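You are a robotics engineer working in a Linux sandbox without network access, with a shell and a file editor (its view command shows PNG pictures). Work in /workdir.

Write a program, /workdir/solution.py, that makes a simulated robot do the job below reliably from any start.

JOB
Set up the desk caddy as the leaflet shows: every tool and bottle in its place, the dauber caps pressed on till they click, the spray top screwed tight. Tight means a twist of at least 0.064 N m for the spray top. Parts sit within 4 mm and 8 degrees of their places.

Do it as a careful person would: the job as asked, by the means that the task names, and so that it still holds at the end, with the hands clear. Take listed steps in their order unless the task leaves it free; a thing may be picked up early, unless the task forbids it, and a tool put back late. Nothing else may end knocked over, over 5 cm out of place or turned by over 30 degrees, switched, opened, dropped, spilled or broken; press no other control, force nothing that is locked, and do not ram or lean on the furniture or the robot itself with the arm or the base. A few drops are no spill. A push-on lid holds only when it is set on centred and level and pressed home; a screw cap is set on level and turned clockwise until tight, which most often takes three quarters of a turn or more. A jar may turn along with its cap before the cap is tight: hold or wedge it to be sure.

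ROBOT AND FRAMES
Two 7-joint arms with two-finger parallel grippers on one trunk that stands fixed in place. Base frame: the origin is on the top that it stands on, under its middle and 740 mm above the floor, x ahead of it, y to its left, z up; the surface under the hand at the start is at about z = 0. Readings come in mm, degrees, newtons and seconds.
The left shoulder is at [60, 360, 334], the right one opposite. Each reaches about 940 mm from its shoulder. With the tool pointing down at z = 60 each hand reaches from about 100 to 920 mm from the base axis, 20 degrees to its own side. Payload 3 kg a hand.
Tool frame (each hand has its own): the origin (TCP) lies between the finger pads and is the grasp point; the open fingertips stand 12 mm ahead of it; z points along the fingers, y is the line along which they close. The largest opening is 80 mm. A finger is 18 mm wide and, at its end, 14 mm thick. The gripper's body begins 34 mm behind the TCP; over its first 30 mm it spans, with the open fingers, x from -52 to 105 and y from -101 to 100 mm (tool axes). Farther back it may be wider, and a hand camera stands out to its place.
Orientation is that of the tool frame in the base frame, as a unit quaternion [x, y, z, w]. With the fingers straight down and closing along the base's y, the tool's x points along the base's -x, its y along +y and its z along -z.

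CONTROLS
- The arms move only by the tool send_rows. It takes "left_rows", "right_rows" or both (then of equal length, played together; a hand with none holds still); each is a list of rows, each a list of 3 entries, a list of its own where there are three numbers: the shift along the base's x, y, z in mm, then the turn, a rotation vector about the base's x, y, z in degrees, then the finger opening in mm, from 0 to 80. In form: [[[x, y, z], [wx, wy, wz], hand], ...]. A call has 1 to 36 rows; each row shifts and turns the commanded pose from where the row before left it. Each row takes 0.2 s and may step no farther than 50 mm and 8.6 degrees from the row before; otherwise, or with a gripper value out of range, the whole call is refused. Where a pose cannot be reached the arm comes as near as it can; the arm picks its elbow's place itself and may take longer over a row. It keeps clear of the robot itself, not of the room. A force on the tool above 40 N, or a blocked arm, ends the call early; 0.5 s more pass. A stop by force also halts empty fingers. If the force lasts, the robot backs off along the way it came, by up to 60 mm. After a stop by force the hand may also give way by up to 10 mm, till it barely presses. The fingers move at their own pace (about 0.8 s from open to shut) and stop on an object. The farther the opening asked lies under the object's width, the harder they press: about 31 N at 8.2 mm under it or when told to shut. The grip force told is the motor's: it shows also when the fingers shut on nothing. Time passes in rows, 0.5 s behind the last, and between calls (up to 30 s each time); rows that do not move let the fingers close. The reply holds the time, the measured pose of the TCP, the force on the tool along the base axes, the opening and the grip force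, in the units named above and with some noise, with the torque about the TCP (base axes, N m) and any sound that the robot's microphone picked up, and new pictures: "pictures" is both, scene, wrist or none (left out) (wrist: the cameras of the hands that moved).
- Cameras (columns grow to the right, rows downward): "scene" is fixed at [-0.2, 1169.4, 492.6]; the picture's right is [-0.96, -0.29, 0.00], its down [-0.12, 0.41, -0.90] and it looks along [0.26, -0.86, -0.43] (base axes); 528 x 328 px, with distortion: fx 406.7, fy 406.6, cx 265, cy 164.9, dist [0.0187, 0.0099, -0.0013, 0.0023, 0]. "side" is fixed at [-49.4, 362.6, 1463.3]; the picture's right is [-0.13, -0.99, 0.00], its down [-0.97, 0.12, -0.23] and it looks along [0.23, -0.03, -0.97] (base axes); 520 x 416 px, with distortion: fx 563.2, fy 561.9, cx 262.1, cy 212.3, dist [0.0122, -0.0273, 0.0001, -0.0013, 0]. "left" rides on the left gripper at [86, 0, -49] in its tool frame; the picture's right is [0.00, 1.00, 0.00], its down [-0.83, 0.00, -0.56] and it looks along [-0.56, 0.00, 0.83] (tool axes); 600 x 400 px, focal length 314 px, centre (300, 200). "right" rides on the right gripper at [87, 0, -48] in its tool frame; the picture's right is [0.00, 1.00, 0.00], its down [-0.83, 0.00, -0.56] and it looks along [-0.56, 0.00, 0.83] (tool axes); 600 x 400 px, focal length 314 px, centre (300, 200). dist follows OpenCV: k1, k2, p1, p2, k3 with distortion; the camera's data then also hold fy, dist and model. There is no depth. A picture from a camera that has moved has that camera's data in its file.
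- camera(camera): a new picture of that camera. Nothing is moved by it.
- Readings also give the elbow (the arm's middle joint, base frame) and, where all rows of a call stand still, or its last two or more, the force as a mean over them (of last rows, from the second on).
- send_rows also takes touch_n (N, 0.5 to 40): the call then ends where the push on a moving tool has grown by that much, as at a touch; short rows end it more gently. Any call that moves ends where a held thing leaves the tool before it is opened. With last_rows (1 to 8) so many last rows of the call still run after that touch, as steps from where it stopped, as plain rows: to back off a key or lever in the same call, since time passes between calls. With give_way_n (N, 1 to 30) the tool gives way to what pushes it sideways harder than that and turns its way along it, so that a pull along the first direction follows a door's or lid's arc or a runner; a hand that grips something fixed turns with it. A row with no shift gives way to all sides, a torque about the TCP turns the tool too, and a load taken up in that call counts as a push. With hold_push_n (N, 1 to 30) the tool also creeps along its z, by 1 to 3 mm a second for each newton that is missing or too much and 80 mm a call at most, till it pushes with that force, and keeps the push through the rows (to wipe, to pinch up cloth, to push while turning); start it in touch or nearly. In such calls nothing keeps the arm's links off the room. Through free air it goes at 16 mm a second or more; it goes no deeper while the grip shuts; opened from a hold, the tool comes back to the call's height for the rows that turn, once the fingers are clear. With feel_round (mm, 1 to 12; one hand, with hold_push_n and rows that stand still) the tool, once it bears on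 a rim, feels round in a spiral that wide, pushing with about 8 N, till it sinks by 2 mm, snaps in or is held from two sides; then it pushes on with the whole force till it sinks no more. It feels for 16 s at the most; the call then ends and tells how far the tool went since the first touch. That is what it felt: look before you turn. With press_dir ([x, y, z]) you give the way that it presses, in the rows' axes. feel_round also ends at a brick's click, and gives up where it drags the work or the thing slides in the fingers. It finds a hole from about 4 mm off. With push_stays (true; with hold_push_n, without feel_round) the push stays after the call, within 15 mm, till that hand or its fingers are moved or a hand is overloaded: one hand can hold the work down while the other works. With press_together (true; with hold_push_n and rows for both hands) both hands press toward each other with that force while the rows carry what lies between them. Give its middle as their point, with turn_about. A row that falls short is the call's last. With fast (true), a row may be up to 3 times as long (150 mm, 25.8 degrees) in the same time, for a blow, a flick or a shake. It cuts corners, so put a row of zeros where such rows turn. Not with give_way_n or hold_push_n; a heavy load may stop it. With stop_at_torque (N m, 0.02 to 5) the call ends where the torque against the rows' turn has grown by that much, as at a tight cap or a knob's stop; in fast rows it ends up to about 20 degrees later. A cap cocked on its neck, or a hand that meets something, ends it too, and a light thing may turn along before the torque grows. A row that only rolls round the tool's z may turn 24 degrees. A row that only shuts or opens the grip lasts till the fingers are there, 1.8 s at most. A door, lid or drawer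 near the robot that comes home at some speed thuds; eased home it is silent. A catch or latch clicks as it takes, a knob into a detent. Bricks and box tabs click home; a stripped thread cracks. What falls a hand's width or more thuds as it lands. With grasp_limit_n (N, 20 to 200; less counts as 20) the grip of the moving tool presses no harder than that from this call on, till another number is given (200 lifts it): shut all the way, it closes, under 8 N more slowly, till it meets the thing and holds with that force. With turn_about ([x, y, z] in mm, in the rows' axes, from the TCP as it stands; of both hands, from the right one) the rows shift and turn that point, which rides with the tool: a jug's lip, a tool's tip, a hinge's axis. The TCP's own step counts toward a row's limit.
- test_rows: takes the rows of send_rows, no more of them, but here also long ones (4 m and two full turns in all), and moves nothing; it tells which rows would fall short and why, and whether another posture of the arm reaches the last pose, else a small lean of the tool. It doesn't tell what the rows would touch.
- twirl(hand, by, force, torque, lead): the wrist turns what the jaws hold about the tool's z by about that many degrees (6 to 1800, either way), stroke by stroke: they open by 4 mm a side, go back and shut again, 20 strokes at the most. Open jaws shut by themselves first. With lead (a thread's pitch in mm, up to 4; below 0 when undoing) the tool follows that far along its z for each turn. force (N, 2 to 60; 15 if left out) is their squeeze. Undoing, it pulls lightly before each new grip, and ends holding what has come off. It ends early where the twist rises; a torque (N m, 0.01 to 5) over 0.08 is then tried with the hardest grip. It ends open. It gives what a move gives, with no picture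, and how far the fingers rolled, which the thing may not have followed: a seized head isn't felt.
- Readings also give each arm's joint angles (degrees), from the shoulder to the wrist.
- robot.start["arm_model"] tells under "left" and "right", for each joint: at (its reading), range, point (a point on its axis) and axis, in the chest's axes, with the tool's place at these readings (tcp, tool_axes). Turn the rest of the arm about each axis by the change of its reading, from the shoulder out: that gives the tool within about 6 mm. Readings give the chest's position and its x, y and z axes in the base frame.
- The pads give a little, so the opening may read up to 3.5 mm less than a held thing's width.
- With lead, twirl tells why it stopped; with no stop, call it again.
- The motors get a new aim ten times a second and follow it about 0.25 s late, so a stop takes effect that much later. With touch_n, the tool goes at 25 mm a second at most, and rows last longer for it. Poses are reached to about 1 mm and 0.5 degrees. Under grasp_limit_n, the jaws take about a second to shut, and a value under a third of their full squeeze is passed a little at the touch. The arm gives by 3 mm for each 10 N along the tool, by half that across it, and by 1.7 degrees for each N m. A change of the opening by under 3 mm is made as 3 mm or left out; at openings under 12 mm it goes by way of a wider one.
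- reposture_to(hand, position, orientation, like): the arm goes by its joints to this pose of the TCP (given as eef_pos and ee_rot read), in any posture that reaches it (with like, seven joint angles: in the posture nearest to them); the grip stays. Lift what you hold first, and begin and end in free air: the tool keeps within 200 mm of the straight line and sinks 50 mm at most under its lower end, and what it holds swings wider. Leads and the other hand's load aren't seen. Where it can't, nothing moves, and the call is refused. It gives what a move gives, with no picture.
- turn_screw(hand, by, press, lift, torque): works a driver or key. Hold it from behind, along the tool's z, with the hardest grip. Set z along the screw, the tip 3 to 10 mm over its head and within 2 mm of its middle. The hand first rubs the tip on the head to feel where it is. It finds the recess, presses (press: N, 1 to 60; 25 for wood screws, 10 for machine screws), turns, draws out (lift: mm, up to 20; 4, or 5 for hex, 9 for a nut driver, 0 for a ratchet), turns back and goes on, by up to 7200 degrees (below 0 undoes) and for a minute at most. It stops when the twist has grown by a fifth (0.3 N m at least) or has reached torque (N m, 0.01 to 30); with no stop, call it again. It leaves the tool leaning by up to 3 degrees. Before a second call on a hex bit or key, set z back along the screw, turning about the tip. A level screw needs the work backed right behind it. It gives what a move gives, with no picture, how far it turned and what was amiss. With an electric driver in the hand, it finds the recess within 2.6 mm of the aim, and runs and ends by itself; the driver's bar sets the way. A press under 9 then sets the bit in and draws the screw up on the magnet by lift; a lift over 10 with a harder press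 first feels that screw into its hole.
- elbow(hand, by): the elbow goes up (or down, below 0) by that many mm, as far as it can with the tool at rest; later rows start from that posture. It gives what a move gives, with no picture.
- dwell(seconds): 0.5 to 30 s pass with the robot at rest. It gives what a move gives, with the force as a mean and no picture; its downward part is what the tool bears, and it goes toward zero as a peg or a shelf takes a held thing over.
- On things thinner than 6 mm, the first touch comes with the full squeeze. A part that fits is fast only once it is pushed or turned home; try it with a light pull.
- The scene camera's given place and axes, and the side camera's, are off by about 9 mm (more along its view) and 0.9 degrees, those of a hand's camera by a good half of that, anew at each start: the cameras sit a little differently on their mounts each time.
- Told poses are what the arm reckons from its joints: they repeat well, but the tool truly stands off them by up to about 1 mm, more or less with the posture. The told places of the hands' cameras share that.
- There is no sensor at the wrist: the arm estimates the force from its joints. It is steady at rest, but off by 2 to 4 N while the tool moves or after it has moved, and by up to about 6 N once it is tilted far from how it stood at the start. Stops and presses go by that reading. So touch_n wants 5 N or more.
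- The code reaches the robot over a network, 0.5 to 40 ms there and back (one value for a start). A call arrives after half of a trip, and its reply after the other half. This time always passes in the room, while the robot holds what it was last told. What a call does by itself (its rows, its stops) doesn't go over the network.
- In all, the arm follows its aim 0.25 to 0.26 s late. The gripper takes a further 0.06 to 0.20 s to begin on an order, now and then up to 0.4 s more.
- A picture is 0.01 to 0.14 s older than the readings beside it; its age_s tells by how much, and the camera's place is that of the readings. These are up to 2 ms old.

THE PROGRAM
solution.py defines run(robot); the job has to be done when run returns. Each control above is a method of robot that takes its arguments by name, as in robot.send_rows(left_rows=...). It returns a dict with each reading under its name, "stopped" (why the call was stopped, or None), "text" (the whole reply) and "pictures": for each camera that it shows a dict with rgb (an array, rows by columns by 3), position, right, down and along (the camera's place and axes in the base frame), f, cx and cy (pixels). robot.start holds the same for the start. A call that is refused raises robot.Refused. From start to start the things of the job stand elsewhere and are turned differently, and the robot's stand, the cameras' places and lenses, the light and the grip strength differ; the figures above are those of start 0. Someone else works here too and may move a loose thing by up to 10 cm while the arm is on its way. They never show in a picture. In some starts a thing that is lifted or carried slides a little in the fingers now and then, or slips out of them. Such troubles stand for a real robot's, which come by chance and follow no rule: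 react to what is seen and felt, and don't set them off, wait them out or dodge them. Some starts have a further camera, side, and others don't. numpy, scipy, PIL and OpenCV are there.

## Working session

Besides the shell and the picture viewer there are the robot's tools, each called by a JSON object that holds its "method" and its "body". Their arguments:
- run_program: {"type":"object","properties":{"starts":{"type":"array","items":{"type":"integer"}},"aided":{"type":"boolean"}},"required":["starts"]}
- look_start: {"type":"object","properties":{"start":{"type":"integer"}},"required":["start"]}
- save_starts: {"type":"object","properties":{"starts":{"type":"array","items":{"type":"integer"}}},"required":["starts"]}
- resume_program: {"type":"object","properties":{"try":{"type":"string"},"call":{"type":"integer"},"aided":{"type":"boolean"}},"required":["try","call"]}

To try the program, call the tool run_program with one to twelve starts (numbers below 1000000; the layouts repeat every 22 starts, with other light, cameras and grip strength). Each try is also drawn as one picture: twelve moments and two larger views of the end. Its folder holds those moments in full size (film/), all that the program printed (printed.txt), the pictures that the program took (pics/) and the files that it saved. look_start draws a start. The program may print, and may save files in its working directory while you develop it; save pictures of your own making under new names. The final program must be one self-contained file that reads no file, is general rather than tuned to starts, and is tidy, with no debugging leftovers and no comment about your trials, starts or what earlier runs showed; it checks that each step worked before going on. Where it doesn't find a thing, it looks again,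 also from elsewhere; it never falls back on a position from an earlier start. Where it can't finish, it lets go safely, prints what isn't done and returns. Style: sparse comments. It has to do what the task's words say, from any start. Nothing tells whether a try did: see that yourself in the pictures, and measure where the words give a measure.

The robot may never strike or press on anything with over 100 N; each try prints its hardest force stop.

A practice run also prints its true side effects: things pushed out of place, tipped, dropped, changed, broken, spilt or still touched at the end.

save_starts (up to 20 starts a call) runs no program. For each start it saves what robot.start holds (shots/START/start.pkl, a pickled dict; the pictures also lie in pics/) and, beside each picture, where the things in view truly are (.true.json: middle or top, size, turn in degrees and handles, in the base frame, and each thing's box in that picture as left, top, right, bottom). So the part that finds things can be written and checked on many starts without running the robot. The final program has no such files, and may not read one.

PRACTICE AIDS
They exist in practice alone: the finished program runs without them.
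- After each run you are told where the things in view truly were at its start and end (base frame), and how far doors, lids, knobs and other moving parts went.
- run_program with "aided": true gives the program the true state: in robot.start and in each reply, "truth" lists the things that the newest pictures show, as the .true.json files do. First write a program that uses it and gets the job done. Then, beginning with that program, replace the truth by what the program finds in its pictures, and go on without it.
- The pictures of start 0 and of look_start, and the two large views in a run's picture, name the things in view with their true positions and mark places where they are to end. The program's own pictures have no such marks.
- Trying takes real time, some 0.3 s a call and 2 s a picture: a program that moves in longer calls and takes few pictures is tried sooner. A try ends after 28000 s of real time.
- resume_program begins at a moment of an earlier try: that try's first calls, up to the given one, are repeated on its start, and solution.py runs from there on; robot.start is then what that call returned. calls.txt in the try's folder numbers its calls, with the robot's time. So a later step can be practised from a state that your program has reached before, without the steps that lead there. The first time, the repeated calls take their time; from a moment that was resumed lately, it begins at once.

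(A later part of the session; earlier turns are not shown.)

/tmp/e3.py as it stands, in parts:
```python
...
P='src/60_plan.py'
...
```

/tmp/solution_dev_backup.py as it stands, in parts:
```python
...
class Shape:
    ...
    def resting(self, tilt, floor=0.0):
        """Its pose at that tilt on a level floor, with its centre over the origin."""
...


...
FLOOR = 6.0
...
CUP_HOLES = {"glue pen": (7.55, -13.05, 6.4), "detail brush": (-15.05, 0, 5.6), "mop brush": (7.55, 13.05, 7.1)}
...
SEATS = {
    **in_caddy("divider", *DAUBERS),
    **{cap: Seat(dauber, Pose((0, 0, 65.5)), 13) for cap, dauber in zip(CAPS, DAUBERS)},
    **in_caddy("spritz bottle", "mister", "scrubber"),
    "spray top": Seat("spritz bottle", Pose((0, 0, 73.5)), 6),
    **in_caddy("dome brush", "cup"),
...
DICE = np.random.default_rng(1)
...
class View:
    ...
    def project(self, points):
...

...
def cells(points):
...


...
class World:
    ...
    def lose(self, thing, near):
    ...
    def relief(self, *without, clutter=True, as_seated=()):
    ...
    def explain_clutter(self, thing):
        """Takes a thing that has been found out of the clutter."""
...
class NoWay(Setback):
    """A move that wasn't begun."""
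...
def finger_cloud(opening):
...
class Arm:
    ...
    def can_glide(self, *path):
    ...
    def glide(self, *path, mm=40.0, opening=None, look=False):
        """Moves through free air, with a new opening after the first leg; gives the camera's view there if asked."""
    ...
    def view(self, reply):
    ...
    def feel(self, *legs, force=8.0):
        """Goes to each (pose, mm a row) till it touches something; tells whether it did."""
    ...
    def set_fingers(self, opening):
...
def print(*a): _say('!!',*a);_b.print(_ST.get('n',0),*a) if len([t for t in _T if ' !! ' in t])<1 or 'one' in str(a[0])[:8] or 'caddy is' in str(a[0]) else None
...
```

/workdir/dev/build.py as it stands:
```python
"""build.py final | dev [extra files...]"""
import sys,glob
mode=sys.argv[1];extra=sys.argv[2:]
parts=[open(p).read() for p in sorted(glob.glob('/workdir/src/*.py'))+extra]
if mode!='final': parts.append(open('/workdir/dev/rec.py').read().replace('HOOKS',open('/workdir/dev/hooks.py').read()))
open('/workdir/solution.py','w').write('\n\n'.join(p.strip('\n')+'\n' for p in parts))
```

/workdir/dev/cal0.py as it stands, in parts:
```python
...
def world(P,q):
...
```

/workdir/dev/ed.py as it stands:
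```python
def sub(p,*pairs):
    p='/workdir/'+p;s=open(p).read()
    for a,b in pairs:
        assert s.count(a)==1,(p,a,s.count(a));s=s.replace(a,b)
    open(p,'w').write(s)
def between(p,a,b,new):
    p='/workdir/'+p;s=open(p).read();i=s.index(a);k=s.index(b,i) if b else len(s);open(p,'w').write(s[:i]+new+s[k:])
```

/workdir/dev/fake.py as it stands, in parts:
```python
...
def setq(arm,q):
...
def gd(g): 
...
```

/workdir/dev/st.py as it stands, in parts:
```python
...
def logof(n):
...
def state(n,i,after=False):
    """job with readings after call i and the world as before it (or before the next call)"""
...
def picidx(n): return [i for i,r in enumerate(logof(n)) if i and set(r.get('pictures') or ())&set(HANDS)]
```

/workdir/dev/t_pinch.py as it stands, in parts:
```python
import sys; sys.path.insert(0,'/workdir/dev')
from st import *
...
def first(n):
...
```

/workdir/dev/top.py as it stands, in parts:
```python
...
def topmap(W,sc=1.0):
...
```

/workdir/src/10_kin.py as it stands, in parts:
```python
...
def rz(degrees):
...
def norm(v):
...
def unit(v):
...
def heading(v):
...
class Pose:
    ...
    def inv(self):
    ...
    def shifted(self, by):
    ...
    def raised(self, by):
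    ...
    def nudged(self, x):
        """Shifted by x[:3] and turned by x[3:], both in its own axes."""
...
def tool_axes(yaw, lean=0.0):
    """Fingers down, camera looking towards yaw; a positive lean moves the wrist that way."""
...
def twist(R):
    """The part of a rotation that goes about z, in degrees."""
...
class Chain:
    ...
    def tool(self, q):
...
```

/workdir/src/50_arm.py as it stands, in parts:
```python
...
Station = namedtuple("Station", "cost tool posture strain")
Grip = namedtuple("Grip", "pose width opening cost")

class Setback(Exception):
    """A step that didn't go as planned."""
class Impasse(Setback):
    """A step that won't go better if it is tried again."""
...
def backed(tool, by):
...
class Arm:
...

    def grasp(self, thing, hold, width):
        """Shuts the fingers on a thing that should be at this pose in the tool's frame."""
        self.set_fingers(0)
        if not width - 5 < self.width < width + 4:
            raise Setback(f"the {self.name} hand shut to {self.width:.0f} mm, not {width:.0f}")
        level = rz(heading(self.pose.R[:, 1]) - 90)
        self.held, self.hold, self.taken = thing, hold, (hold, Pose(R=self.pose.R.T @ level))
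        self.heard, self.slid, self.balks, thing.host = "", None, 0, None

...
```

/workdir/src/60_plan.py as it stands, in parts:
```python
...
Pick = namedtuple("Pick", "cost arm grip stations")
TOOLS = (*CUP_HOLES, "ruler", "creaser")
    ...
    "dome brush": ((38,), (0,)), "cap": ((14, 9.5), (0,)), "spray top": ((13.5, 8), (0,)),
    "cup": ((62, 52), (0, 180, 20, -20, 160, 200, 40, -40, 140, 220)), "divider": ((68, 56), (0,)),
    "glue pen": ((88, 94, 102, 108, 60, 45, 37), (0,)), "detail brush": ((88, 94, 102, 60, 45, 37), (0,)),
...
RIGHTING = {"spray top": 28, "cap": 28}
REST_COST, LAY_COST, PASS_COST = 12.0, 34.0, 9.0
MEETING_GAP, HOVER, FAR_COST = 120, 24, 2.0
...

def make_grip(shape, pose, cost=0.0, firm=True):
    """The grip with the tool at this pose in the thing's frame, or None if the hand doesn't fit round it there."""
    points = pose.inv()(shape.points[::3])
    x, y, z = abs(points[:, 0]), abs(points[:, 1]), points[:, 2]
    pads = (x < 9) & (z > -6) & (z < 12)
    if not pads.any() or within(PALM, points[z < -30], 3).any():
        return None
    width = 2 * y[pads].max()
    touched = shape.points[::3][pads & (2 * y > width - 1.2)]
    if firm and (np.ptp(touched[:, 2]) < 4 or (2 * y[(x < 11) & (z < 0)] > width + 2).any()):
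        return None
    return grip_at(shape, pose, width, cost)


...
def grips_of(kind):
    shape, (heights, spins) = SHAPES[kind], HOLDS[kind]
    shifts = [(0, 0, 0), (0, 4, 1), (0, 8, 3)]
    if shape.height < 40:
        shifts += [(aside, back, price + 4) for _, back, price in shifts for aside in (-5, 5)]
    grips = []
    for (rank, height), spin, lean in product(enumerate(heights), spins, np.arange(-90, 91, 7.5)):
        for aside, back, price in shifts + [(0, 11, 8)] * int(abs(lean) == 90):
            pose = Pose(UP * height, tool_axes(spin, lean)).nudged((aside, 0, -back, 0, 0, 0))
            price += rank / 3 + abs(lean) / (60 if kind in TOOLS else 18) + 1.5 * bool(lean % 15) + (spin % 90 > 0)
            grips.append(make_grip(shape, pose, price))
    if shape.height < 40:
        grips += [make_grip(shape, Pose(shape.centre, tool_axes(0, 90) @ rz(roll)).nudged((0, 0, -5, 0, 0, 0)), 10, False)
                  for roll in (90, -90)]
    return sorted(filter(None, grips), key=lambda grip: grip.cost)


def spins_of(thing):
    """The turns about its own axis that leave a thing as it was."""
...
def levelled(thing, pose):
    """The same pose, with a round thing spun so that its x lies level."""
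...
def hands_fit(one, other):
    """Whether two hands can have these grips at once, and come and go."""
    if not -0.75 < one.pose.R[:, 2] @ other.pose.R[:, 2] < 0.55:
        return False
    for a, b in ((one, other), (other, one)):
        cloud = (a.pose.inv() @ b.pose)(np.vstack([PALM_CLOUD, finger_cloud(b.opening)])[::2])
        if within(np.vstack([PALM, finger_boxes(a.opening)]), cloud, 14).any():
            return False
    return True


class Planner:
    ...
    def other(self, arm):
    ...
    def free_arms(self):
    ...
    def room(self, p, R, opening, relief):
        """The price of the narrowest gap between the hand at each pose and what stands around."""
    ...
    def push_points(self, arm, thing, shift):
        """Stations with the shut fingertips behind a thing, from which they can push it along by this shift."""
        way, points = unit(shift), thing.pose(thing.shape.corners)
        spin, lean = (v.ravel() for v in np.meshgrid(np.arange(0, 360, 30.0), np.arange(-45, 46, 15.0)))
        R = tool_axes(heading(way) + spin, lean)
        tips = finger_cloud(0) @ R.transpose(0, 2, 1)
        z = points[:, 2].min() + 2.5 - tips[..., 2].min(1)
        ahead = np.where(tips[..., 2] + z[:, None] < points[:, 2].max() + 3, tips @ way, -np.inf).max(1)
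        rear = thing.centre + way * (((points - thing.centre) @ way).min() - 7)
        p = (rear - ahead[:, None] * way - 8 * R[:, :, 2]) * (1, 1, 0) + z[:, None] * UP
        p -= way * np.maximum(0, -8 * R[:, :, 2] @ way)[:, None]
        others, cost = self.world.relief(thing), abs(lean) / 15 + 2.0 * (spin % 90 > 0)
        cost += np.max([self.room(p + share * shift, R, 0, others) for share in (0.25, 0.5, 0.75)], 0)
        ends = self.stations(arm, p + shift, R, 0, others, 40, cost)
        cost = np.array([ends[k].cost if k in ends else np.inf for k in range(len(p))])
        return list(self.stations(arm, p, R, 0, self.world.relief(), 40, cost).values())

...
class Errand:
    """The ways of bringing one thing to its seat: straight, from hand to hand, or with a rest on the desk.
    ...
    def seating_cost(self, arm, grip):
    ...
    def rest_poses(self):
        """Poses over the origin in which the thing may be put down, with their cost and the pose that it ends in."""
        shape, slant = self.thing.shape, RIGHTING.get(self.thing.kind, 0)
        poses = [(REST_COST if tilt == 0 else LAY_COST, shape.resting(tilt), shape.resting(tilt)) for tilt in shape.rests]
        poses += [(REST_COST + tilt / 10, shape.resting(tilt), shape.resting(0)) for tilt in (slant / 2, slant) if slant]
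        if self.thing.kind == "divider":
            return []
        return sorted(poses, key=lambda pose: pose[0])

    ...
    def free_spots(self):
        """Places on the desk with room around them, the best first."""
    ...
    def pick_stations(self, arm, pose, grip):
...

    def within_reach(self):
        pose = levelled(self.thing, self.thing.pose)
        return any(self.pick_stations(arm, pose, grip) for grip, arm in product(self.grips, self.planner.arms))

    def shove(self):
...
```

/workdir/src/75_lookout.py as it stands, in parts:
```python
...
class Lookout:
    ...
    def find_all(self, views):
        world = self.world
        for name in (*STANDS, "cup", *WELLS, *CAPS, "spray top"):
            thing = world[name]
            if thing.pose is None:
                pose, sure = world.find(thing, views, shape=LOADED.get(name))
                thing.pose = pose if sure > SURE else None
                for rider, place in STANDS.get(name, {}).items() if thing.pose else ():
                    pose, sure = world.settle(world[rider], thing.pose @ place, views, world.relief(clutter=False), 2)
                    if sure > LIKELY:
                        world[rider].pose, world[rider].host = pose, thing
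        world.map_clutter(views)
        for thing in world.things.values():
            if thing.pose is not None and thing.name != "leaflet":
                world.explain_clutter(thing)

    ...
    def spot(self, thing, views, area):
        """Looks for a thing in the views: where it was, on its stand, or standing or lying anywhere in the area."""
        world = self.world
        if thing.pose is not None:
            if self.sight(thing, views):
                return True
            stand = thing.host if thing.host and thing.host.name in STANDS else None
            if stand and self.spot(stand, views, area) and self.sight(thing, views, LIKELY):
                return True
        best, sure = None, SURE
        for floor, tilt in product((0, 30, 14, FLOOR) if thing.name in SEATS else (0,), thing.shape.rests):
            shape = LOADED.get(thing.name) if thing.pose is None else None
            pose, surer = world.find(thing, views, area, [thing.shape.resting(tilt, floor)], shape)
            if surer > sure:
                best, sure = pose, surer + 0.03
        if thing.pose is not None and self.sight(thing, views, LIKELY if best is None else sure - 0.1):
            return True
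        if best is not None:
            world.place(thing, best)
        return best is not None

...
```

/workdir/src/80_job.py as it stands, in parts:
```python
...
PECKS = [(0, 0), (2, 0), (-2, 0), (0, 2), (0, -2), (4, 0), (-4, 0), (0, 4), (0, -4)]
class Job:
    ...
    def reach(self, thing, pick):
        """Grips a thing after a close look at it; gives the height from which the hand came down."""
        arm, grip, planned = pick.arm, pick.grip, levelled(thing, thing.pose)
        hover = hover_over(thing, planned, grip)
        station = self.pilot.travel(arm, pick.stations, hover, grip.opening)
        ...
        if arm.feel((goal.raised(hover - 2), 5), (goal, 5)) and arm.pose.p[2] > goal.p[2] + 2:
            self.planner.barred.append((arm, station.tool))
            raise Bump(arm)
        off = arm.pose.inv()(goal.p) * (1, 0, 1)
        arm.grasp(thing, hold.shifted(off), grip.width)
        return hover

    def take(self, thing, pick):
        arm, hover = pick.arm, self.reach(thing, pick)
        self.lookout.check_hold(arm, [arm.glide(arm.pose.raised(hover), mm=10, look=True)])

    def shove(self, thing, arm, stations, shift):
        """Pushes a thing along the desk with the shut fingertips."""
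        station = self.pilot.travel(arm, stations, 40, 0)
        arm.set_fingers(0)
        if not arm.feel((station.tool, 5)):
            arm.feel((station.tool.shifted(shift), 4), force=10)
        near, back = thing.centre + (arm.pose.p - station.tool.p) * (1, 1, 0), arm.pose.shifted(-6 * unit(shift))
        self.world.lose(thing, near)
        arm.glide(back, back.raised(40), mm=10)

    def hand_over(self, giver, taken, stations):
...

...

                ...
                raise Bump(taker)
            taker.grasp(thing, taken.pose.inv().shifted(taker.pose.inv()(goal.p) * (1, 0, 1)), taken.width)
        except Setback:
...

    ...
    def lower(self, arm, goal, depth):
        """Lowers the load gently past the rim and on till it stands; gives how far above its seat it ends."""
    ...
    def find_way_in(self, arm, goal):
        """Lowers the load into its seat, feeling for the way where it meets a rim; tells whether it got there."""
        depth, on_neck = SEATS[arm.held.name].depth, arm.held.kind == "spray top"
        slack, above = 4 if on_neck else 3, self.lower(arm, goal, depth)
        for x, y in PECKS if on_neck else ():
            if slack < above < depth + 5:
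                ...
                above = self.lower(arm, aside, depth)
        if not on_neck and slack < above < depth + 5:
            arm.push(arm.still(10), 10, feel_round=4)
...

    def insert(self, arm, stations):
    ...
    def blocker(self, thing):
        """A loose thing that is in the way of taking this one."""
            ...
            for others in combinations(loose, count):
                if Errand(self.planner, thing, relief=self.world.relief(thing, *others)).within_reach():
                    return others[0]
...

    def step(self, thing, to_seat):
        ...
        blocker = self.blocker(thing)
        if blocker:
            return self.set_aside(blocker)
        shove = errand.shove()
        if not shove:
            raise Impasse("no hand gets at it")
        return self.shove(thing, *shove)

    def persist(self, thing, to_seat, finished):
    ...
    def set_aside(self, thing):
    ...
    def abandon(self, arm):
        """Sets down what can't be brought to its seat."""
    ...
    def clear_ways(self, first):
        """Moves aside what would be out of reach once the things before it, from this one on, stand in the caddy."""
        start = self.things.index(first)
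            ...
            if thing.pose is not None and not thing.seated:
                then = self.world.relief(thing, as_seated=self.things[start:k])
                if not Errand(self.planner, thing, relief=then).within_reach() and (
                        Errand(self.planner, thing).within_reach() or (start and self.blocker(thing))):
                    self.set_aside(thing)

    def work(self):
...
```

```bash
cd /workdir && export OMP_NUM_THREADS=1 && cat > /tmp/e2.py <<'EOF'
import sys; sys.path.insert(0,'/workdir/dev')
from ed import *
sub('src/50_arm.py',
('Grip = namedtuple("Grip", "pose width opening cost")','Grip = namedtuple("Grip", "pose width opening cost play", defaults=[4.5])'),
('def grasp(self, thing, hold, width):','def grasp(self, thing, hold, grip):'),
('''        if not width - 5 < self.width < width + 4:
            raise Setback(f"the {self.name} hand shut to {self.width:.0f} mm, not {width:.0f}")''',
'''        if abs(self.width + 0.5 - grip.width) > grip.play:
            raise Setback(f"the {self.name} hand shut to {self.width:.0f} mm, not {grip.width:.0f}")'''))
sub('src/60_plan.py',
('"cup": ((62, 52), (0, 180, 20, -20, 160, 200, 40, -40, 140, 220)), "divider"','"cup": ((62, 52), (*range(-60, 61, 20), *range(120, 241, 20))), "divider"'),
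('def make_grip(shape, pose, cost=0.0, firm=True):','def make_grip(shape, pose, cost):'),
('    if firm and (np.ptp(touched[:, 2]) < 4 or (2 * y[(x < 11) & (z < 0)] > width + 2).any()):','    if np.ptp(touched[:, 2]) < 4 or (2 * y[(x < 11) & (z < 0)] > width + 2).any():'),
('''    if shape.height < 40:
        grips += [make_grip(shape, Pose(shape.centre, tool_axes(0, 90) @ rz(roll)).nudged((0, 0, -5, 0, 0, 0)), 10, False)
                  for roll in (90, -90)]
''',''),
('''    if not -0.75 < one.pose.R[:, 2] @ other.pose.R[:, 2] < 0.55:''','''    if one.pose.R[:, 2] @ other.pose.R[:, 2] < -0.75 or norm(backed(one.pose, 220).p - backed(other.pose, 220).p) < 328:'''),
('''        if self.thing.kind == "divider":
            return []
        return sorted(poses, key=lambda pose: pose[0])''','''        poses += [(cost + 3, pose.raised(15), end) for cost, pose, end in poses if self.thing.kind in TOOLS]
        return [] if self.thing.kind == "divider" else sorted(poses, key=lambda pose: pose[0])'''),
('''    def within_reach(self):
        pose = levelled(self.thing, self.thing.pose)
        return any(self.pick_stations(arm, pose, grip) for grip, arm in product(self.grips, self.planner.arms))
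''','''    def reaching_cost(self, enough=np.inf):
        """The cost of the best grip on the thing where it is, or of the first that is good enough."""
        pose, best = levelled(self.thing, self.thing.pose), np.inf
        for grip, arm in product(self.grips, self.planner.arms):
            if best >= enough and grip.cost < best:
                best = min([best, *(grip.cost + station.cost for station in self.pick_stations(arm, pose, grip)[:1])])
        return best

    def pinch(self):
        """A loose grip from any side, enough to lift a small thing out of a corner."""
        thing, u, best = self.thing, DICE.uniform(-1, 1, (4000, 4)), Pick(np.inf, None, None, [])
        R, points = tool_axes(180 * u[:, 0], 60 * u[:, 1]), thing.pose(thing.shape.points[::8])
        p = thing.centre + 5 * u[:, 2:3] * R[:, :, 0] + (5 * u[:, 3:] - 6) * R[:, :, 2]
        x, y, z = np.moveaxis((points - p[:, None]) @ R, -1, 0)
        p += R[:, :, 1] * (y.max(1) + y.min(1))[:, None] / 2
        missed = np.ptp(y, axis=1) - np.ptp(y * ((abs(x) < 8) & (z < 9)), axis=1)
        for arm in self.planner.free_arms() if thing.shape.height < 40 else ():
            cost = np.where(missed < 8, PINCH_COST + missed, np.inf)
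            stations = list(self.planner.stations(arm, p, R, 46, self.relief, 30, cost).values())
            if stations and stations[0].cost < best.cost:
                best = Pick(stations[0].cost, arm, Grip(thing.pose.inv() @ stations[0].tool, 25, 46, 0.0, 14), stations)
        return best
'''),
('REST_COST, LAY_COST, PASS_COST = 12.0, 34.0, 9.0','REST_COST, LAY_COST, PASS_COST, PINCH_COST = 12.0, 34.0, 9.0, 15.0'))
sub('src/80_job.py',
('arm.grasp(thing, hold.shifted(off), grip.width)','arm.grasp(thing, hold.shifted(off), grip)'),
('* (1, 0, 1)), taken.width)','* (1, 0, 1)), taken)'),
('self.world.relief(thing, *others)).within_reach():','self.world.relief(thing, *others)).reaching_cost(25) < 25:'),
('''        depth, on_neck = SEATS[arm.held.name].depth, arm.held.kind == "spray top"
        slack, above = 4 if on_neck else 3, self.lower(arm, goal, depth)
        for x, y in PECKS if on_neck else ():''','''        kind, depth = arm.held.kind, SEATS[arm.held.name].depth
        slack = 0.4 * depth if kind in TOOLS else 4 if kind == "spray top" else 3
        above, would_drag = self.lower(arm, goal, depth), kind in ("spray top", *CUP_HOLES)
        for x, y in PECKS if would_drag else ():'''),
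('if not on_neck and slack < above','if not would_drag and slack < above'),
('''        if blocker:
            return self.set_aside(blocker)
        shove = errand.shove()''','''        if blocker:
            return self.set_aside(blocker)
        pick = errand.pinch()
        if pick.arm:
            self.take(thing, pick)
            return self.abandon(pick.arm)
        shove = errand.shove()'''),
('''                then = self.world.relief(thing, as_seated=self.things[start:k])
                if not Errand(self.planner, thing, relief=then).within_reach() and (
                        Errand(self.planner, thing).within_reach() or (start and self.blocker(thing))):
                    self.set_aside(thing)''','''                now = Errand(self.planner, thing)
                later = Errand(self.planner, thing, relief=self.world.relief(thing, as_seated=self.things[start:k]))
                cost = later.reaching_cost(16)
                if cost > 16 and (min(now.reaching_cost(), now.pinch().cost) + 3 < cost
                                  or (start and np.isinf(cost) and self.blocker(thing))):
                    self.set_aside(thing)'''),
('Moves aside what would be out of reach once','Moves aside what would be harder to reach once'))
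EOF
python /tmp/e2.py && grep -n "within_reach" src/*.py dev/hooks.py; python dev/build.py dev && cat > dev/t_plan2.py <<'EOF'
"""decision logic only: teleports things; t_plan2.py run,run"""
import sys; sys.path.insert(0,'/workdir/dev')
from t_pinch import *
for n in sys.argv[1:]:
    j=first(n);W=j.world;P=j.planner;out=[];t0=time.time()
    from fake import setq
    for a in j.arms: a.held=None;setq(a,a.berth.posture)
    def away(t):
        E=Errand(P,t);t.pose=t.shape.resting(t.shape.rests[0]).shifted(next(E.free_spots()));t.host=None
    seat=[False]
    def take(t,pk):
        out.append((f'{t.name[:5]}:{pk.arm.name[0]}{pk.cost:.0f}/{pk.stations[0].cost:.0f}'+'P'*(pk.grip.play>5)+'A'*(not seat[-1])) if pk.cost>15 or not seat[-1] else '')
        if seat[-1] and pk.grip.play<5: t.pose,t.host,t.fast=W.seat(t),W[SEATS[t.name].host],True
        else: away(t)
    def shove(t,a,s,sh): out.append(f'shove {t.name}');t.pose=t.pose.shifted(sh)
    step=j.step
    def step2(t,to):
        seat.append(to)
        try: return step(t,to)
        except Setback as e: out.append(f'!!{t.name}');raise
        finally: seat.pop()
    def seek(t): raise Impasse('unseen')
    j.take,j.shove,j.step,j.abandon=take,shove,step2,lambda a:0;j.lookout.take_stock=j.lookout.inspect=lambda:0;j.lookout.seek=seek
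    import io,contextlib
    with contextlib.redirect_stdout(io.StringIO()): j.work()
    print(n[-3:],'L%d'%(int(n.split('start')[1])%22),'%.0fs'%(time.time()-t0),*filter(None,out),flush=True)
EOF
(timeout 560 python dev/t_plan2.py 034_start286 034_start287 034_start278 034_start281 > /tmp/p1.txt 2>&1 &) ; timeout 560 python dev/t_plan2.py 034_start282 034_start283 031_start224 034_start277 2>&1 | tail; sleep 5; cat /tmp/p1.txt
```

```text
282 L18 53s spray:l21/21PA spray:l26/3 mop b:l21/15 creas:l22/1 ruler:l27/3
283 L19 64s spray:l20/20PA spray:l28/4 !!cup creas:l27/3 ruler:l33/3 !!cup !!cup
224 L4 76s dome :r1/0A spray:r45/10A miste:l1/0A third:r13/8A spray:l27/4 glue :l19/5 mop b:l25/5 creas:l18/2 ruler:l18/3
277 L13 105s spray:l24/1 !!cup creas:r17/3 ruler:r20/5 !!cup !!cup
286 L0 64s !!divider secon:l16/3 third:l24/12 spray:r40/0 mop b:l43/4 creas:l20/0 ruler:l30/2 !!divider !!divider
287 L1 47s third:l21/13A spray:l24/1 creas:l21/0 ruler:l25/2
278 L14 51s spray:l34/34PA spray:l32/8 mop b:l18/12 creas:l21/0 ruler:l29/2
281 L17 55s !!spray top !!spray top third:l15/8 !!spritz bottle mop b:l18/7 creas:l22/1 ruler:l31/2 !!spritz bottle !!spritz bottle
```

```bash
cd /workdir && export OMP_NUM_THREADS=1 && cat > /tmp/w1.py <<'EOF'
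import sys; sys.path.insert(0,'/workdir/dev')
from t_pinch import *
from fake import setq,gd
for n,name in (('034_start286','divider'),('034_start277','cup')):
    j=first(n);W=j.world;P=j.planner;t=W[name]
    for a in j.arms: a.held=None;setq(a,a.berth.posture)
    if name=='cup':
        for m in SEATS:
            if m=='cup': break
            W[m].pose=W.seat(W[m]);W[m].host=W[SEATS[m].host]
    E=Errand(P,t,W.seat(t));print(n,t.pose.p,twist(t.pose.R),'wall',W.wall,'leaf',W['leaflet'].pose.p,twist(W['leaflet'].pose.R),len(E.grips),E.reaching_cost(),'seats',[sum(np.isfinite(E.seating_cost(a,g)) for g in E.grips) for a in j.arms])
    pose=t.pose;k=0
    for g in E.grips:
        R=pose.R@spins_of(t);p,R=pose.p+R@g.pose.p,R@g.pose.R;r=P.room(p,R,g.opening,E.relief)
        if np.isfinite(r).any() and k<12: k+=1;print('  ',gd(g),r,[len(E.pick_stations(a,pose,g)) for a in j.arms],[round(float(E.seating_cost(a,g))) if np.isfinite(E.seating_cost(a,g)) else None for a in j.arms])
EOF
python /tmp/w1.py; python dev/tr.py 034_start286 38 70 | cut -c1-170 | head -30; python dev/top.py 1 034_start277
```

```text
034_start286 [444. 296.   4.] -85.83284282790727 wall 691.1555617955855 leaf [685. 210.   0.] 91.5518330431437 43 inf seats [np.int64(36), np.int64(36)]
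034_start277 [611. 289.   0.] 18.347889360989566 wall 681.8958307258424 leaf [529. -28.   0.] -90.62435610594804 1186 inf seats [np.int64(521), np.int64(532)]
38  find caddy [327.6 342. 0. ] y-91.2 t0 0.63
38  calibrate [[3.0, -2.3, 6.3, 0.9, -0.1, -0.1], [-0.4, 1.4, 10.2, 1.0, -0.2, -0.1]][319.3 344.1 -0. ] y-91.2 t0
38  find leaflet [684.6 209.7 0.5] y91.6 t30 0.49
44  travel right [332. 339. 193.] c1.5 q[58, 48, 9, 68, 12, 68, 76]
47  travel right [357. 214. 187.] c4.3 q[44, 22, 18, 118, -10, 24, -2]
48  calibrate [[3.0, -2.5, 6.4, 0.7, -0.1, -0.1], [-0.3, 1.3, 10.3, 0.9, -0.2, 0.0]][320.3 344.3 -0. ] y-91.2 t0
54  travel right [ 204. -754. 380.] c0.0 q[-69, -24, -1, 137, 0, 68, 1]
56  travel left [336. 382. 186.] c1.3 q[-41, -17, 24, 159, 30, 69, 20]
59  travel left [359. 499. 160.] c3.9 q[-54, 22, 11, 129, 25, 97, 16]
60  calibrate [[3.0, -2.4, 6.3, 0.8, -0.1, -0.1], [-0.3, 1.3, 10.2, 0.9, -0.2, 0.0]][320.1 344.3 -0. ] y-91.2 t0
60  find rack [302.9 642.1 -0. ] y175.9 t0 0.62
60  find holder [443.9 296.2 0. ] y-85.7 t0 0.61
60  find cup [457.1 448.8 -0. ] y-84.8 t0 0.62
60  find black dauber [442.3 -27.3 0. ] y-0.0 t0 0.62
60  find teal dauber [499.6 125.4 0. ] y-0.0 t0 0.63
60  find pink dauber [518.4 31.9 0. ] y-0.0 t0 0.65
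60  find spritz bottle [ 530.1 -114.8 0. ] y0.0 t0 0.58
60  find mister [436.7 168.5 0. ] y-0.0 t0 0.80
60  find scrubber [339.6 137. 0. ] y0.0 t0 0.75
60  find dome brush [183.6 209.8 0. ] y0.0 t0 0.55
60  find first cap [273.4 76.5 0. ] y0.0 t0 0.83
60  find second cap [94.6 -9.8 0. ] y0.0 t0 0.82
60  find third cap [159.3 444.2 0. ] y-0.0 t0 0.78
60  find spray top [393.8 68.2 15. ] y-150.7 t105 0.65
60 !! divider: no hand gets at it
60 take black dauber right s55 b0 y0 c1.1 at [442.3 -27.3 0. ] y-0.0 t0
62  travel left [204. 755. 380.] c0.0 q[-66, -24, -3, 136, -1, 68, 1]
68  travel right [443. -28. 98.] c0.0 q[38, 17, 3, 136, -3, 27, 28]
69  sight black dauber [0.8 0.2 0. ] -0.0 0.60
70  feel False left [-0.2 0.1 0.1] F[-1. -1. -0.]
```

View /workdir/view/a.png

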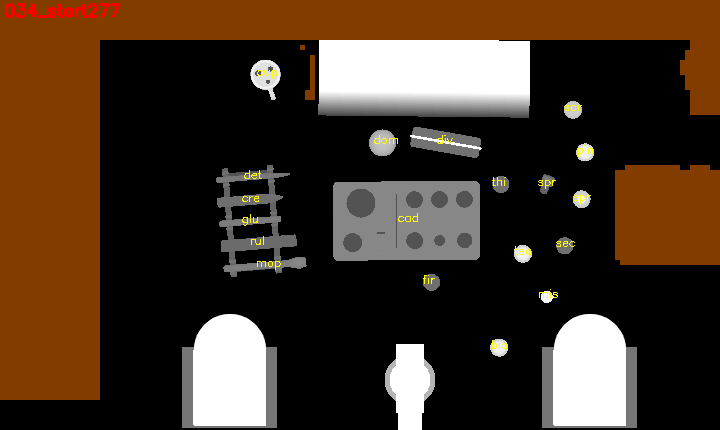

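```bash
cd /workdir && export OMP_NUM_THREADS=1 && cat > /tmp/w1.py <<'EOF'
import sys; sys.path.insert(0,'/workdir/dev')
from t_pinch import *
from fake import setq,gd
from collections import Counter
n,name='034_start277','cup'
j=first(n);W=j.world;P=j.planner;t=W[name]
for a in j.arms: a.held=None;setq(a,a.berth.posture)
print(W.clutter[cells(np.array([[x,y] for x in range(560,680,20) for y in (185,195,205,215)],float))].reshape(-1,4))
print(Counter((round(heading(g.pose.R[:,1])-90)) for g in grips_of('cup')))
for clut in (1,0):
    W.clutter*=clut;E=Errand(P,t,W.seat(t));k=0
    for g in E.grips:
        R=t.pose.R@spins_of(t);p,R=t.pose.p+R@g.pose.p,R@g.pose.R;r=P.room(p,R,g.opening,E.relief)
        if np.isfinite(r).any() and k<12: k+=1;print('  ',clut,gd(g),r,[len(E.pick_stations(a,t.pose,g)) for a in j.arms])
L=logof(n);best=[]
for i in picidx(n)[:20]:
    j=state(n,i);uv,d=j.view.project(np.array([[611,230,40.]]));best.append((norm(uv[0]-(300,200)),i))
print(sorted(best)[:3])
EOF
python /tmp/w1.py
```

```text
[[  0. 190. 190.   0.]
 [  0. 280.   0.   0.]
 [  0. 280.   0.   0.]
 [  0. 280.   0.   0.]
 [  0. 280.   0.   0.]
 [  0.   0.   0.  10.]]
Counter({-40: 93, 40: 93, -220: 93, -140: 93, -20: 89, 20: 89, -200: 89, -160: 89, 0: 87, -180: 87, -60: 71, 60: 71, -240: 71, -120: 71})
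   0 s62 b-15 y-40 [8.] [1, 0]
   0 s62 b-30 y-40 [1.] [1, 0]
   0 s66 b-15 y-40 [3.] [1, 0]
   0 s62 b-8 y-40 [8.] [1, 0]
   0 s56 b-15 y-40 [3.] [1, 0]
   0 s62 b-45 y-40 [0.] [1, 0]
   0 s62 b45 y-220 [0.] [1, 0]
   0 s65 b-30 y-40 [1.] [1, 0]
   0 s62 b-23 y-40 [3.] [1, 0]
   0 s66 b-8 y-40 [8.] [1, 0]
   0 s65 b-45 y-40 [0.] [1, 0]
   0 s65 b45 y-220 [0.] [1, 0]
[(np.float64(147.44930853416787), 10), (np.float64(178.98146033266798), 12), (np.float64(245.30779717808193), 8)]
```

```bash
cd /workdir && export OMP_NUM_THREADS=1 && cat > /tmp/e3.py <<'EOF'
import sys; sys.path.insert(0,'/workdir/dev')
from ed import *
sub('src/75_lookout.py',('''            if thing.pose is not None and thing.name != "leaflet":
                world.explain_clutter(thing)''','''            if thing.pose is not None:
                world.explain_clutter(thing)'''))
EOF
python /tmp/e3.py; python dev/drops.py 034 2>&1 | cut -c1-260 | tail -30; python dev/sb.py 034 | cut -c1-900
```

```text
034_start276 141 pink dauber hand at [ 239. -184.  160.] send_rows {'centre': [270.0, -240.0, 17.0], 'yaw': -143.0, 'tilt': 90, 'foot_top_z': [-5.0, 39.0]}
034_start276 253 pink dauber hand at [606. 504. 329.] reposture_to {'centre': [638.0, 459.0, 17.0], 'yaw': -9.0, 'tilt': 90, 'foot_top_z': [-7.0, 41.0]}
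034_start277 566 ruler hand at [ 471. -233.  249.] send_rows {'centre': [459.0, -127.0, 20.0], 'yaw': -9.0, 'tilt': 90, 'foot_top_z': [18.0, 21.0]}
034_start283 116 teal dauber hand at [326. 140.  97.] send_rows {'centre': [329.0, 137.0, 39.0], 'yaw': 111.0, 'tilt': 0, 'foot_top_z': [0.0, 78.0]}
276 L12 t1227: 141  odd {'heard': 'thud'} | 141 pink dauber: it slipped out of the left hand | 185 pink dauber: the left hand finds no way there+++++ | 253  odd {'heard': 'thud'} | 253 pink dauber: it slipped out of the left hand | 261 pink dauber: no hand gets at it | 298 second cap: it isn't where it was | 663 mop brush: the right hand finds no way there++++
277 L13 t1438: 503 cup: no hand gets at it | 566  odd {'heard': 'thud'} | 566 ruler: it slipped out of the right hand | 616 ruler: the ruler is nowhere to be seen | 625 cup: no hand gets at it | 673 ruler: the ruler is nowhere to be seen | 683 cup: no hand gets at it | 732 ruler: the ruler is nowhere to be seen | 743 Not done: cup, glue pen, detail brush, mop brush, ruler
278 L14 t962: 249 spray top: no hand gets at it | 277 dome brush: the left hand finds no way there | 400 mop brush: the left hand finds no way there++++++++++++
279 L15 t955: 97 divider: it won't go in+++++++ | 228 abandon divider | 244 black dauber: it won't go in++++++
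280 L16 t1517: 608 creaser: there is nowhere to put it+++++++ | 608 abandon creaser | 749 creaser: it won't go in | 796 The caddy is set up.
281 L17 t1218: 218 third cap: the left hand finds no way there+++++++++++ | 425 spritz bottle: the spritz bottle is nowhere to be seen | 582 mop brush: the left hand finds no way there+
282 L18 t1379: 245 spray top: no hand gets at it | 419 creaser: the hands can't meet | 526  odd {'left hand out of reach, approached as far as the arm can': 'row 1 (row 1: joint 1,  | 527  odd {'left hand out of reach, approached as far as the arm can': 'row 11 (row 11: the arm | 527 ruler: the left hand met something | 605 spray top: no hand gets at it+ | 629 Not done: spray top
283 L19 t1583: 116 teal dauber: it slipped out of the right hand | 300 spray top: no hand gets at it | 353 cup: the cup is nowhere to be seen | 438 ruler: the right hand finds no way there++ | 543 ruler: there is nowhere to put it+++++ | 543 abandon ruler | 557 spray top: no hand gets at it | 707 ruler: no hand gets at it | 720 spray top: no hand gets at it | 720 ruler: no hand gets at it
284 L20 t1520: 295 spray top: it isn't where it was | 545 mop brush: the left hand finds no way there+++ | 650 creaser: there is nowhere to put it+++++++ | 650 abandon creaser | 788 The caddy is set up.
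285 L21 t1722: 174 first cap: the right hand finds no way there | 249 third cap: the right hand finds no way there++++++ | 732 mop brush: it isn't where it was | 875 The caddy is set up.
286 L0 t2104: 60 divider: no hand gets at it | 188 third cap: the left hand finds no way there | 188 shove third cap left [-40. 69. 0.] | 209 third cap: the left hand finds no way there | 209 shove third cap left [-104. 60. 0.] | 218  odd {'left hand out of reach, approached as far as the arm can': "row 7 (row 7: the arm w | 249 third cap: the left hand finds no way there+ | 268 shove third cap left [-104. 60. 0.] | 277  odd {'left hand out of reach, approached as far as the arm can': "row 4 (row 4: the arm w | 288 shove third cap left [-104. 60. 0.] | 297  odd {'left hand out of reach, approached as far as the arm can': "row 4 (row 4: the arm w | 308 shove third cap left [-104. 60. 0.] | 317  odd {'left hand out of reach, approached as far as the arm can': "row 4 (row 4: the arm w | 328 shove third cap left [-104. 60. 0.] | 337  odd {'left hand out of reach, approached as far as the arm
287 L1 t2101: 60 set_aside third cap | 89 third cap: the left hand finds no way there | 115 third cap: the right hand finds no way there | 115 set_aside dome brush | 145 dome brush: the left hand finds no way there++++ | 223 third cap: the left hand finds no way there | 250 third cap: the right hand finds no way there | 250 shove third cap left [-40. -69. 0.] | 266  odd {'left hand out of reach, approached as far as the arm can': "row 4 (row 4: the arm w | 277 shove third cap left [-21. -77. 0.] | 305 third cap: the left hand finds no way there | 305 shove third cap left [ 0. 120. 0.] | 313  odd {'left hand out of reach, approached as far as the arm can': "row 5 (row 5: the arm w | 324 shove third cap left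 [ 0. 120. 0.] | 333  odd {'left hand out of reach, approached as far as the arm can': "row 5 (row 5: the arm w | 344 shove third cap left [ 0. 120. 0.] | 353  odd {'left hand out of re
```

```bash
cd /workdir && export OMP_NUM_THREADS=1 && cat > /tmp/e4.py <<'EOF'
import sys; sys.path.insert(0,'/workdir/dev')
from ed import *
sub('src/75_lookout.py',('product((0, 30, 14, FLOOR) if','product((0, 30, 20, 14, FLOOR) if'))
sub('src/80_job.py',('''        arm.set_fingers(0)
        if not arm.feel((station.tool, 5)):
            arm.feel((station.tool.shifted(shift), 4), force=10)
        near, back = thing.centre + (arm.pose.p - station.tool.p) * (1, 1, 0), arm.pose.shifted(-6 * unit(shift))
        self.world.lose(thing, near)
        arm.glide(back, back.raised(40), mm=10)
''','''        self.planner.barred.append((arm, station.tool))
        if not arm.can_glide(station.tool, station.tool.shifted(0.7 * shift)):
            raise NoWay(f"the {arm.name} hand can't push it that way")
        arm.set_fingers(0)
        if not arm.feel((station.tool, 5)):
            arm.feel((station.tool.shifted(shift), 4), force=10)
        moved, back = (arm.pose.p - station.tool.p) * (1, 1, 0), arm.pose.shifted(-6 * unit(shift))
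        self.world.lose(thing, thing.centre + moved)
        arm.glide(back, back.raised(40), mm=10)
        if norm(moved) < 15:
            raise Setback("it won't slide")
'''))
EOF
python /tmp/e4.py; python dev/build.py dev; cat dev/t_route.py; cat > /tmp/w2.py <<'EOF'
import sys; sys.path.insert(0,'/workdir/dev')
from t_pinch import *
from fake import gd
j=state('034_start276',261,True);W=j.world;t=W['pink dauber'];print(t.centre,t.pose.R[:,2]*100,W.wall,W['leaflet'].pose.p)
W.explain_clutter(W['leaflet'])
E=Errand(j.planner,t,W.seat(t));print(E.reaching_cost(),E.pick().cost,j.blocker(t));s=E.shove();print(s and (s[0].name,s[2]))
from top import *
cv2.imwrite('/workdir/view/a.png',topmap(W))
EOF
python /tmp/w2.py
```

```text
import sys,time; sys.path.insert(0,'/workdir/dev')
from st import *
def case(n,i,name,hand):
    j=state(n,i);P=j.planner;W=j.world;a=j.arms[HANDS.index(hand)];t=W[name];E=Errand(P,t,W.seat(t))
    if a.held: S=E.seatings(a,a.grip());hover=SEATS[name].depth+HOVER;op=None
    else:
        P.free_arms=lambda:[a];k=E.pick();S=k.stations;hover=hover_over(t,t.pose,k.grip);op=k.grip.opening
    return j,a,S,hover,op
if __name__=='__main__':
  for c in sys.argv[1:]:
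    n,i,name,hand=c.split(':');j,a,S,hover,op=case(n,int(i),name,hand);P=j.planner
    relief,cloud=j.world.relief(a.held),a.cloud(op)[::2]
    print(c,a.pose.p.round(),a.posture.round(),len(S),'other',P.other(a).pose.p.round(),'perches',len(P.perches(a,a.pose,a.posture,cloud,relief)))
    for s in S[:3]:
        pe=P.perches(a,s.tool.raised(hover),s.posture,cloud,relief)
        print('  %.1f'%s.cost,s.posture.round(),[int(p[-1].p[2]) for p,_ in pe],[(x:=P.high_route(a,P.perches(a,a.pose,a.posture,cloud,relief),s,hover,cloud,relief,r)) and len(x.swings) for r in (0,1)],len(P.low_routes(a,[s],hover,cloud,relief)))
[637. 459.  17.] [-16. -99.   0.] 700.5945488106436 [545. 110.   0.]
inf inf None
None
```

```bash
cd /workdir && export OMP_NUM_THREADS=1 && cat > /tmp/e5.py <<'EOF'
import sys; sys.path.insert(0,'/workdir/dev')
from ed import *
between('src/60_plan.py','        way, points = unit(shift), thing.pose(thing.shape.corners)','        others, cost = self.world.relief(thing)','''        way, points = unit(shift), thing.pose(thing.shape.points[::5])
        points = points[np.argsort(-points[:, 2])]
        ups = 2.5, min(14, np.ptp(points[:, 2]) / 2)
        spin, lean, up = (v.ravel() for v in np.meshgrid(np.arange(0, 360, 30.0), np.arange(-45, 46, 7.5), ups))
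        R = tool_axes(heading(way) + spin, lean)
        fingers, p = finger_cloud(0) @ R.transpose(0, 2, 1), thing.centre - 8 * R[:, :, 2]
        p[:, 2] = points[-1, 2] + up - fingers[..., 2].min(1)
        fingers += p[:, None]
        rear = np.interp(3 - fingers[..., 2], -points[:, 2], np.minimum.accumulate(points @ way), left=np.inf)
        p -= way * ((fingers @ way - rear).max(1, keepdims=True) + 6)
''')
sub('src/60_plan.py',('abs(lean) / 15 + 2.0 * (spin % 90 > 0)','abs(lean) / 15 + 2.0 * (spin % 90 > 0) + up / 10'))
EOF
python /tmp/e5.py; python dev/build.py dev; python /tmp/w2.py; time python dev/t_route.py "034_start276:662:mop brush:right" "034_start278:399:mop brush:left" "034_start281:581:mop brush:left" "034_start284:544:mop brush:left" "034_start283:437:ruler:right" "034_start285:248:third cap:right" "034_start281:217:third cap:left" "034_start286:187:third cap:left" "034_start287:60:third cap:left" 2>&1 | cut -c1-200
```

```text
[637. 459.  17.] [-16. -99.   0.] 700.5945488106436 [545. 110.   0.]
inf inf None
('left', array([-35.,  20.,   0.]))
034_start276:662:mop brush:right [282. 343.  59.] [ 84.  50. -13.  92.  67.  25.  94.] 3 other [-304.  570.  380.] perches 5
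  3.1 [  60.   42.  -16.  101.   69.   82. -145.] [199, 240, 300, 360, 420] [1, 2] 0
  3.1 [  32.   48.   18.   91.   38.   79. -138.] [199, 240, 300, 360, 420] [1, 2] 0
  8.1 [  57.   36.  -11.  112.   78.   69. -144.] [199, 240, 300, 360, 420] [1, 2] 0
034_start278:399:mop brush:left [285. 762. 420.] [-115.  -31.   40.  130. -143.  -28.  -13.] 1 other [ 204. -754.  379.] perches 2
  3.4 [ -48.   33.   51.  134.  -39.   93. -173.] [197, 240, 300, 360, 420] [2, 2] 0
034_start281:581:mop brush:left [151. 735. 420.] [ -37.  -40.  -24.  142.  143.  -30. -159.] 2 other [ 204. -754.  380.] perches 1
  8.0 [  5.  20.  -1. 137. -22.  81. -10.] [198, 240, 300, 360, 420] [2, 3] 0
  9.5 [  0.  22.  -1. 134. -14.  84.  -7.] [198, 240, 300, 360, 420] [2, 3] 0
034_start284:544:mop brush:left [265. 445.  59.] [-104.  -29.  102.  167. -140.    2. -144.] 3 other [ 204. -754.  378.] perches 3
  3.0 [ 27.  29.  -1. 119.  -3.  91.  -2.] [199, 240, 300, 360, 420] [2, 2] 0
  8.0 [ 33.  29.  -2. 121. -11.  90.  -7.] [199, 240, 300, 360, 420] [2, 3] 0
  9.4 [-27.  44.  50. 119. -17.  94.  26.] [199, 240, 300, 360, 420] [2, 2] 0
034_start283:437:ruler:right [492.  26. 281.] [ 60.   1. -22. 138. -44.   6. -73.] 1 other [204. 755. 378.] perches 4
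  17.6 [  45.   83.   51.   60.  -72.    1. -169.] [188] [None, None] 0
034_start285:248:third cap:right [ 285. -733.  360.] [  69.   24. -145.  136. -133.  -32. -108.] 14 other [205. 754. 381.] perches 1
  7.0 [128.  19. -93. 170.  60.  22. -66.] [170, 240, 300, 360, 420] [2, 2] 0
  7.0 [128.  18. -93. 170.  61.  22.  23.] [170, 240, 300, 360, 420] [5, 3] 0
  7.0 [128.  19. -93. 170.  60.  22. -81.] [170, 240, 300, 360, 420] [2, 3] 0
034_start281:217:third cap:left [216.  77. 420.] [ 52. -52.  30. 156. 146. -23.  58.] 14 other [ 205. -754.  380.] perches 1
  2.4 [ -63.   23.   85.  158.  -48.   45. -175.] [170, 240, 300, 360, 420] [3, 4] 0
  2.7 [ -64.   18.   87.  159.  -49.   41. -187.] [170, 240, 300, 360, 420] [2, 3] 0
  3.3 [131.  39. -82. 161.  51.  38.  90.] [170, 240, 300, 360, 420] [2, 3] 0
034_start286:187:third cap:left [274. 543. 171.] [ -18.  -21.  -44.  165. -155.   -9.  -15.] 4 other [ 204. -755.  380.] perches 5
  12.1 [ -15.   27.  -43.  167. -116.  -17.  -77.] [170, 240] [2, 4] 1
  13.7 [   1.   28.  -48.  167. -119.  -14.  -93.] [170, 240] [2, 2] 0
  13.8 [ -28.   25.  -36.  167. -117.  -16.  -68.] [170] [1, 2] 2
Traceback (most recent call last):
  File "/workdir/dev/t_route.py", line 11, in <module>
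    n,i,name,hand=c.split(':');j,a,S,hover,op=case(n,int(i),name,hand);P=j.planner
                                              ~~~~^^^^^^^^^^^^^^^^^^^^
  File "/workdir/dev/t_route.py", line 7, in case
    P.free_arms=lambda:[a];k=E.pick();S=k.stations;hover=hover_over(t,t.pose,k.grip);op=k.grip.opening
                             ~~~~~~^^
  File "/workdir/src/60_plan.py", line 456, in pick
    pose = levelled(self.thing, supposed or self.thing.pose)
  File "/workdir/src/60_plan.py", line 60, in levelled
    if thing.shape.order or pose.tilt() < 20:
                            ^^^^^^^^^
AttributeError: 'NoneType' object has no attribute 'tilt'
real	0m45.119s
user	0m43.131s
sys	0m0.807s
```

```bash
cd /workdir && export OMP_NUM_THREADS=1 && sed -i "s/    def away(t):/    W.explain_clutter(W['leaflet'])\n    def away(t):/" dev/t_plan2.py && (timeout 570 python dev/t_plan2.py 031_start230 031_start222 031_start223 031_start225 034_start277 034_start276 > /tmp/p1.txt 2>&1 &) ; timeout 570 python dev/t_plan2.py 031_start231 031_start226 031_start227 031_start229 034_start280 034_start284 2>&1 | tail; sleep 20; cat /tmp/p1.txt
```

```text
231 L11 20s spray:l41/0 !!glue pen !!detail brush !!mop brush !!creaser !!ruler !!glue pen !!detail brush !!mop brush !!creaser !!ruler !!glue pen !!detail brush !!mop brush !!creaser !!ruler
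226 L6 40s spray:l41/0 mop b:l16/10 creas:l16/0 ruler:l17/1
227 L7 48s spray:l51/3 mop b:r29/9 creas:l16/1
229 L9 45s spray:l24/1 mop b:l17/12 creas:l17/0 ruler:l18/2
280 L16 63s spray:r31/8 mop b:l21/13 ruler:l15/3
284 L20 38s spray:l24/1 mop b:l20/14
230 L10 146s spray:l24/1 dome :r16/2 mop b:l24/6 creas:l26/1 !!ruler !!ruler !!ruler
222 L2 47s spray:r42/1 mop b:l23/5
223 L3 52s first:r19/14 spray:r24/1 mop b:r16/8
```

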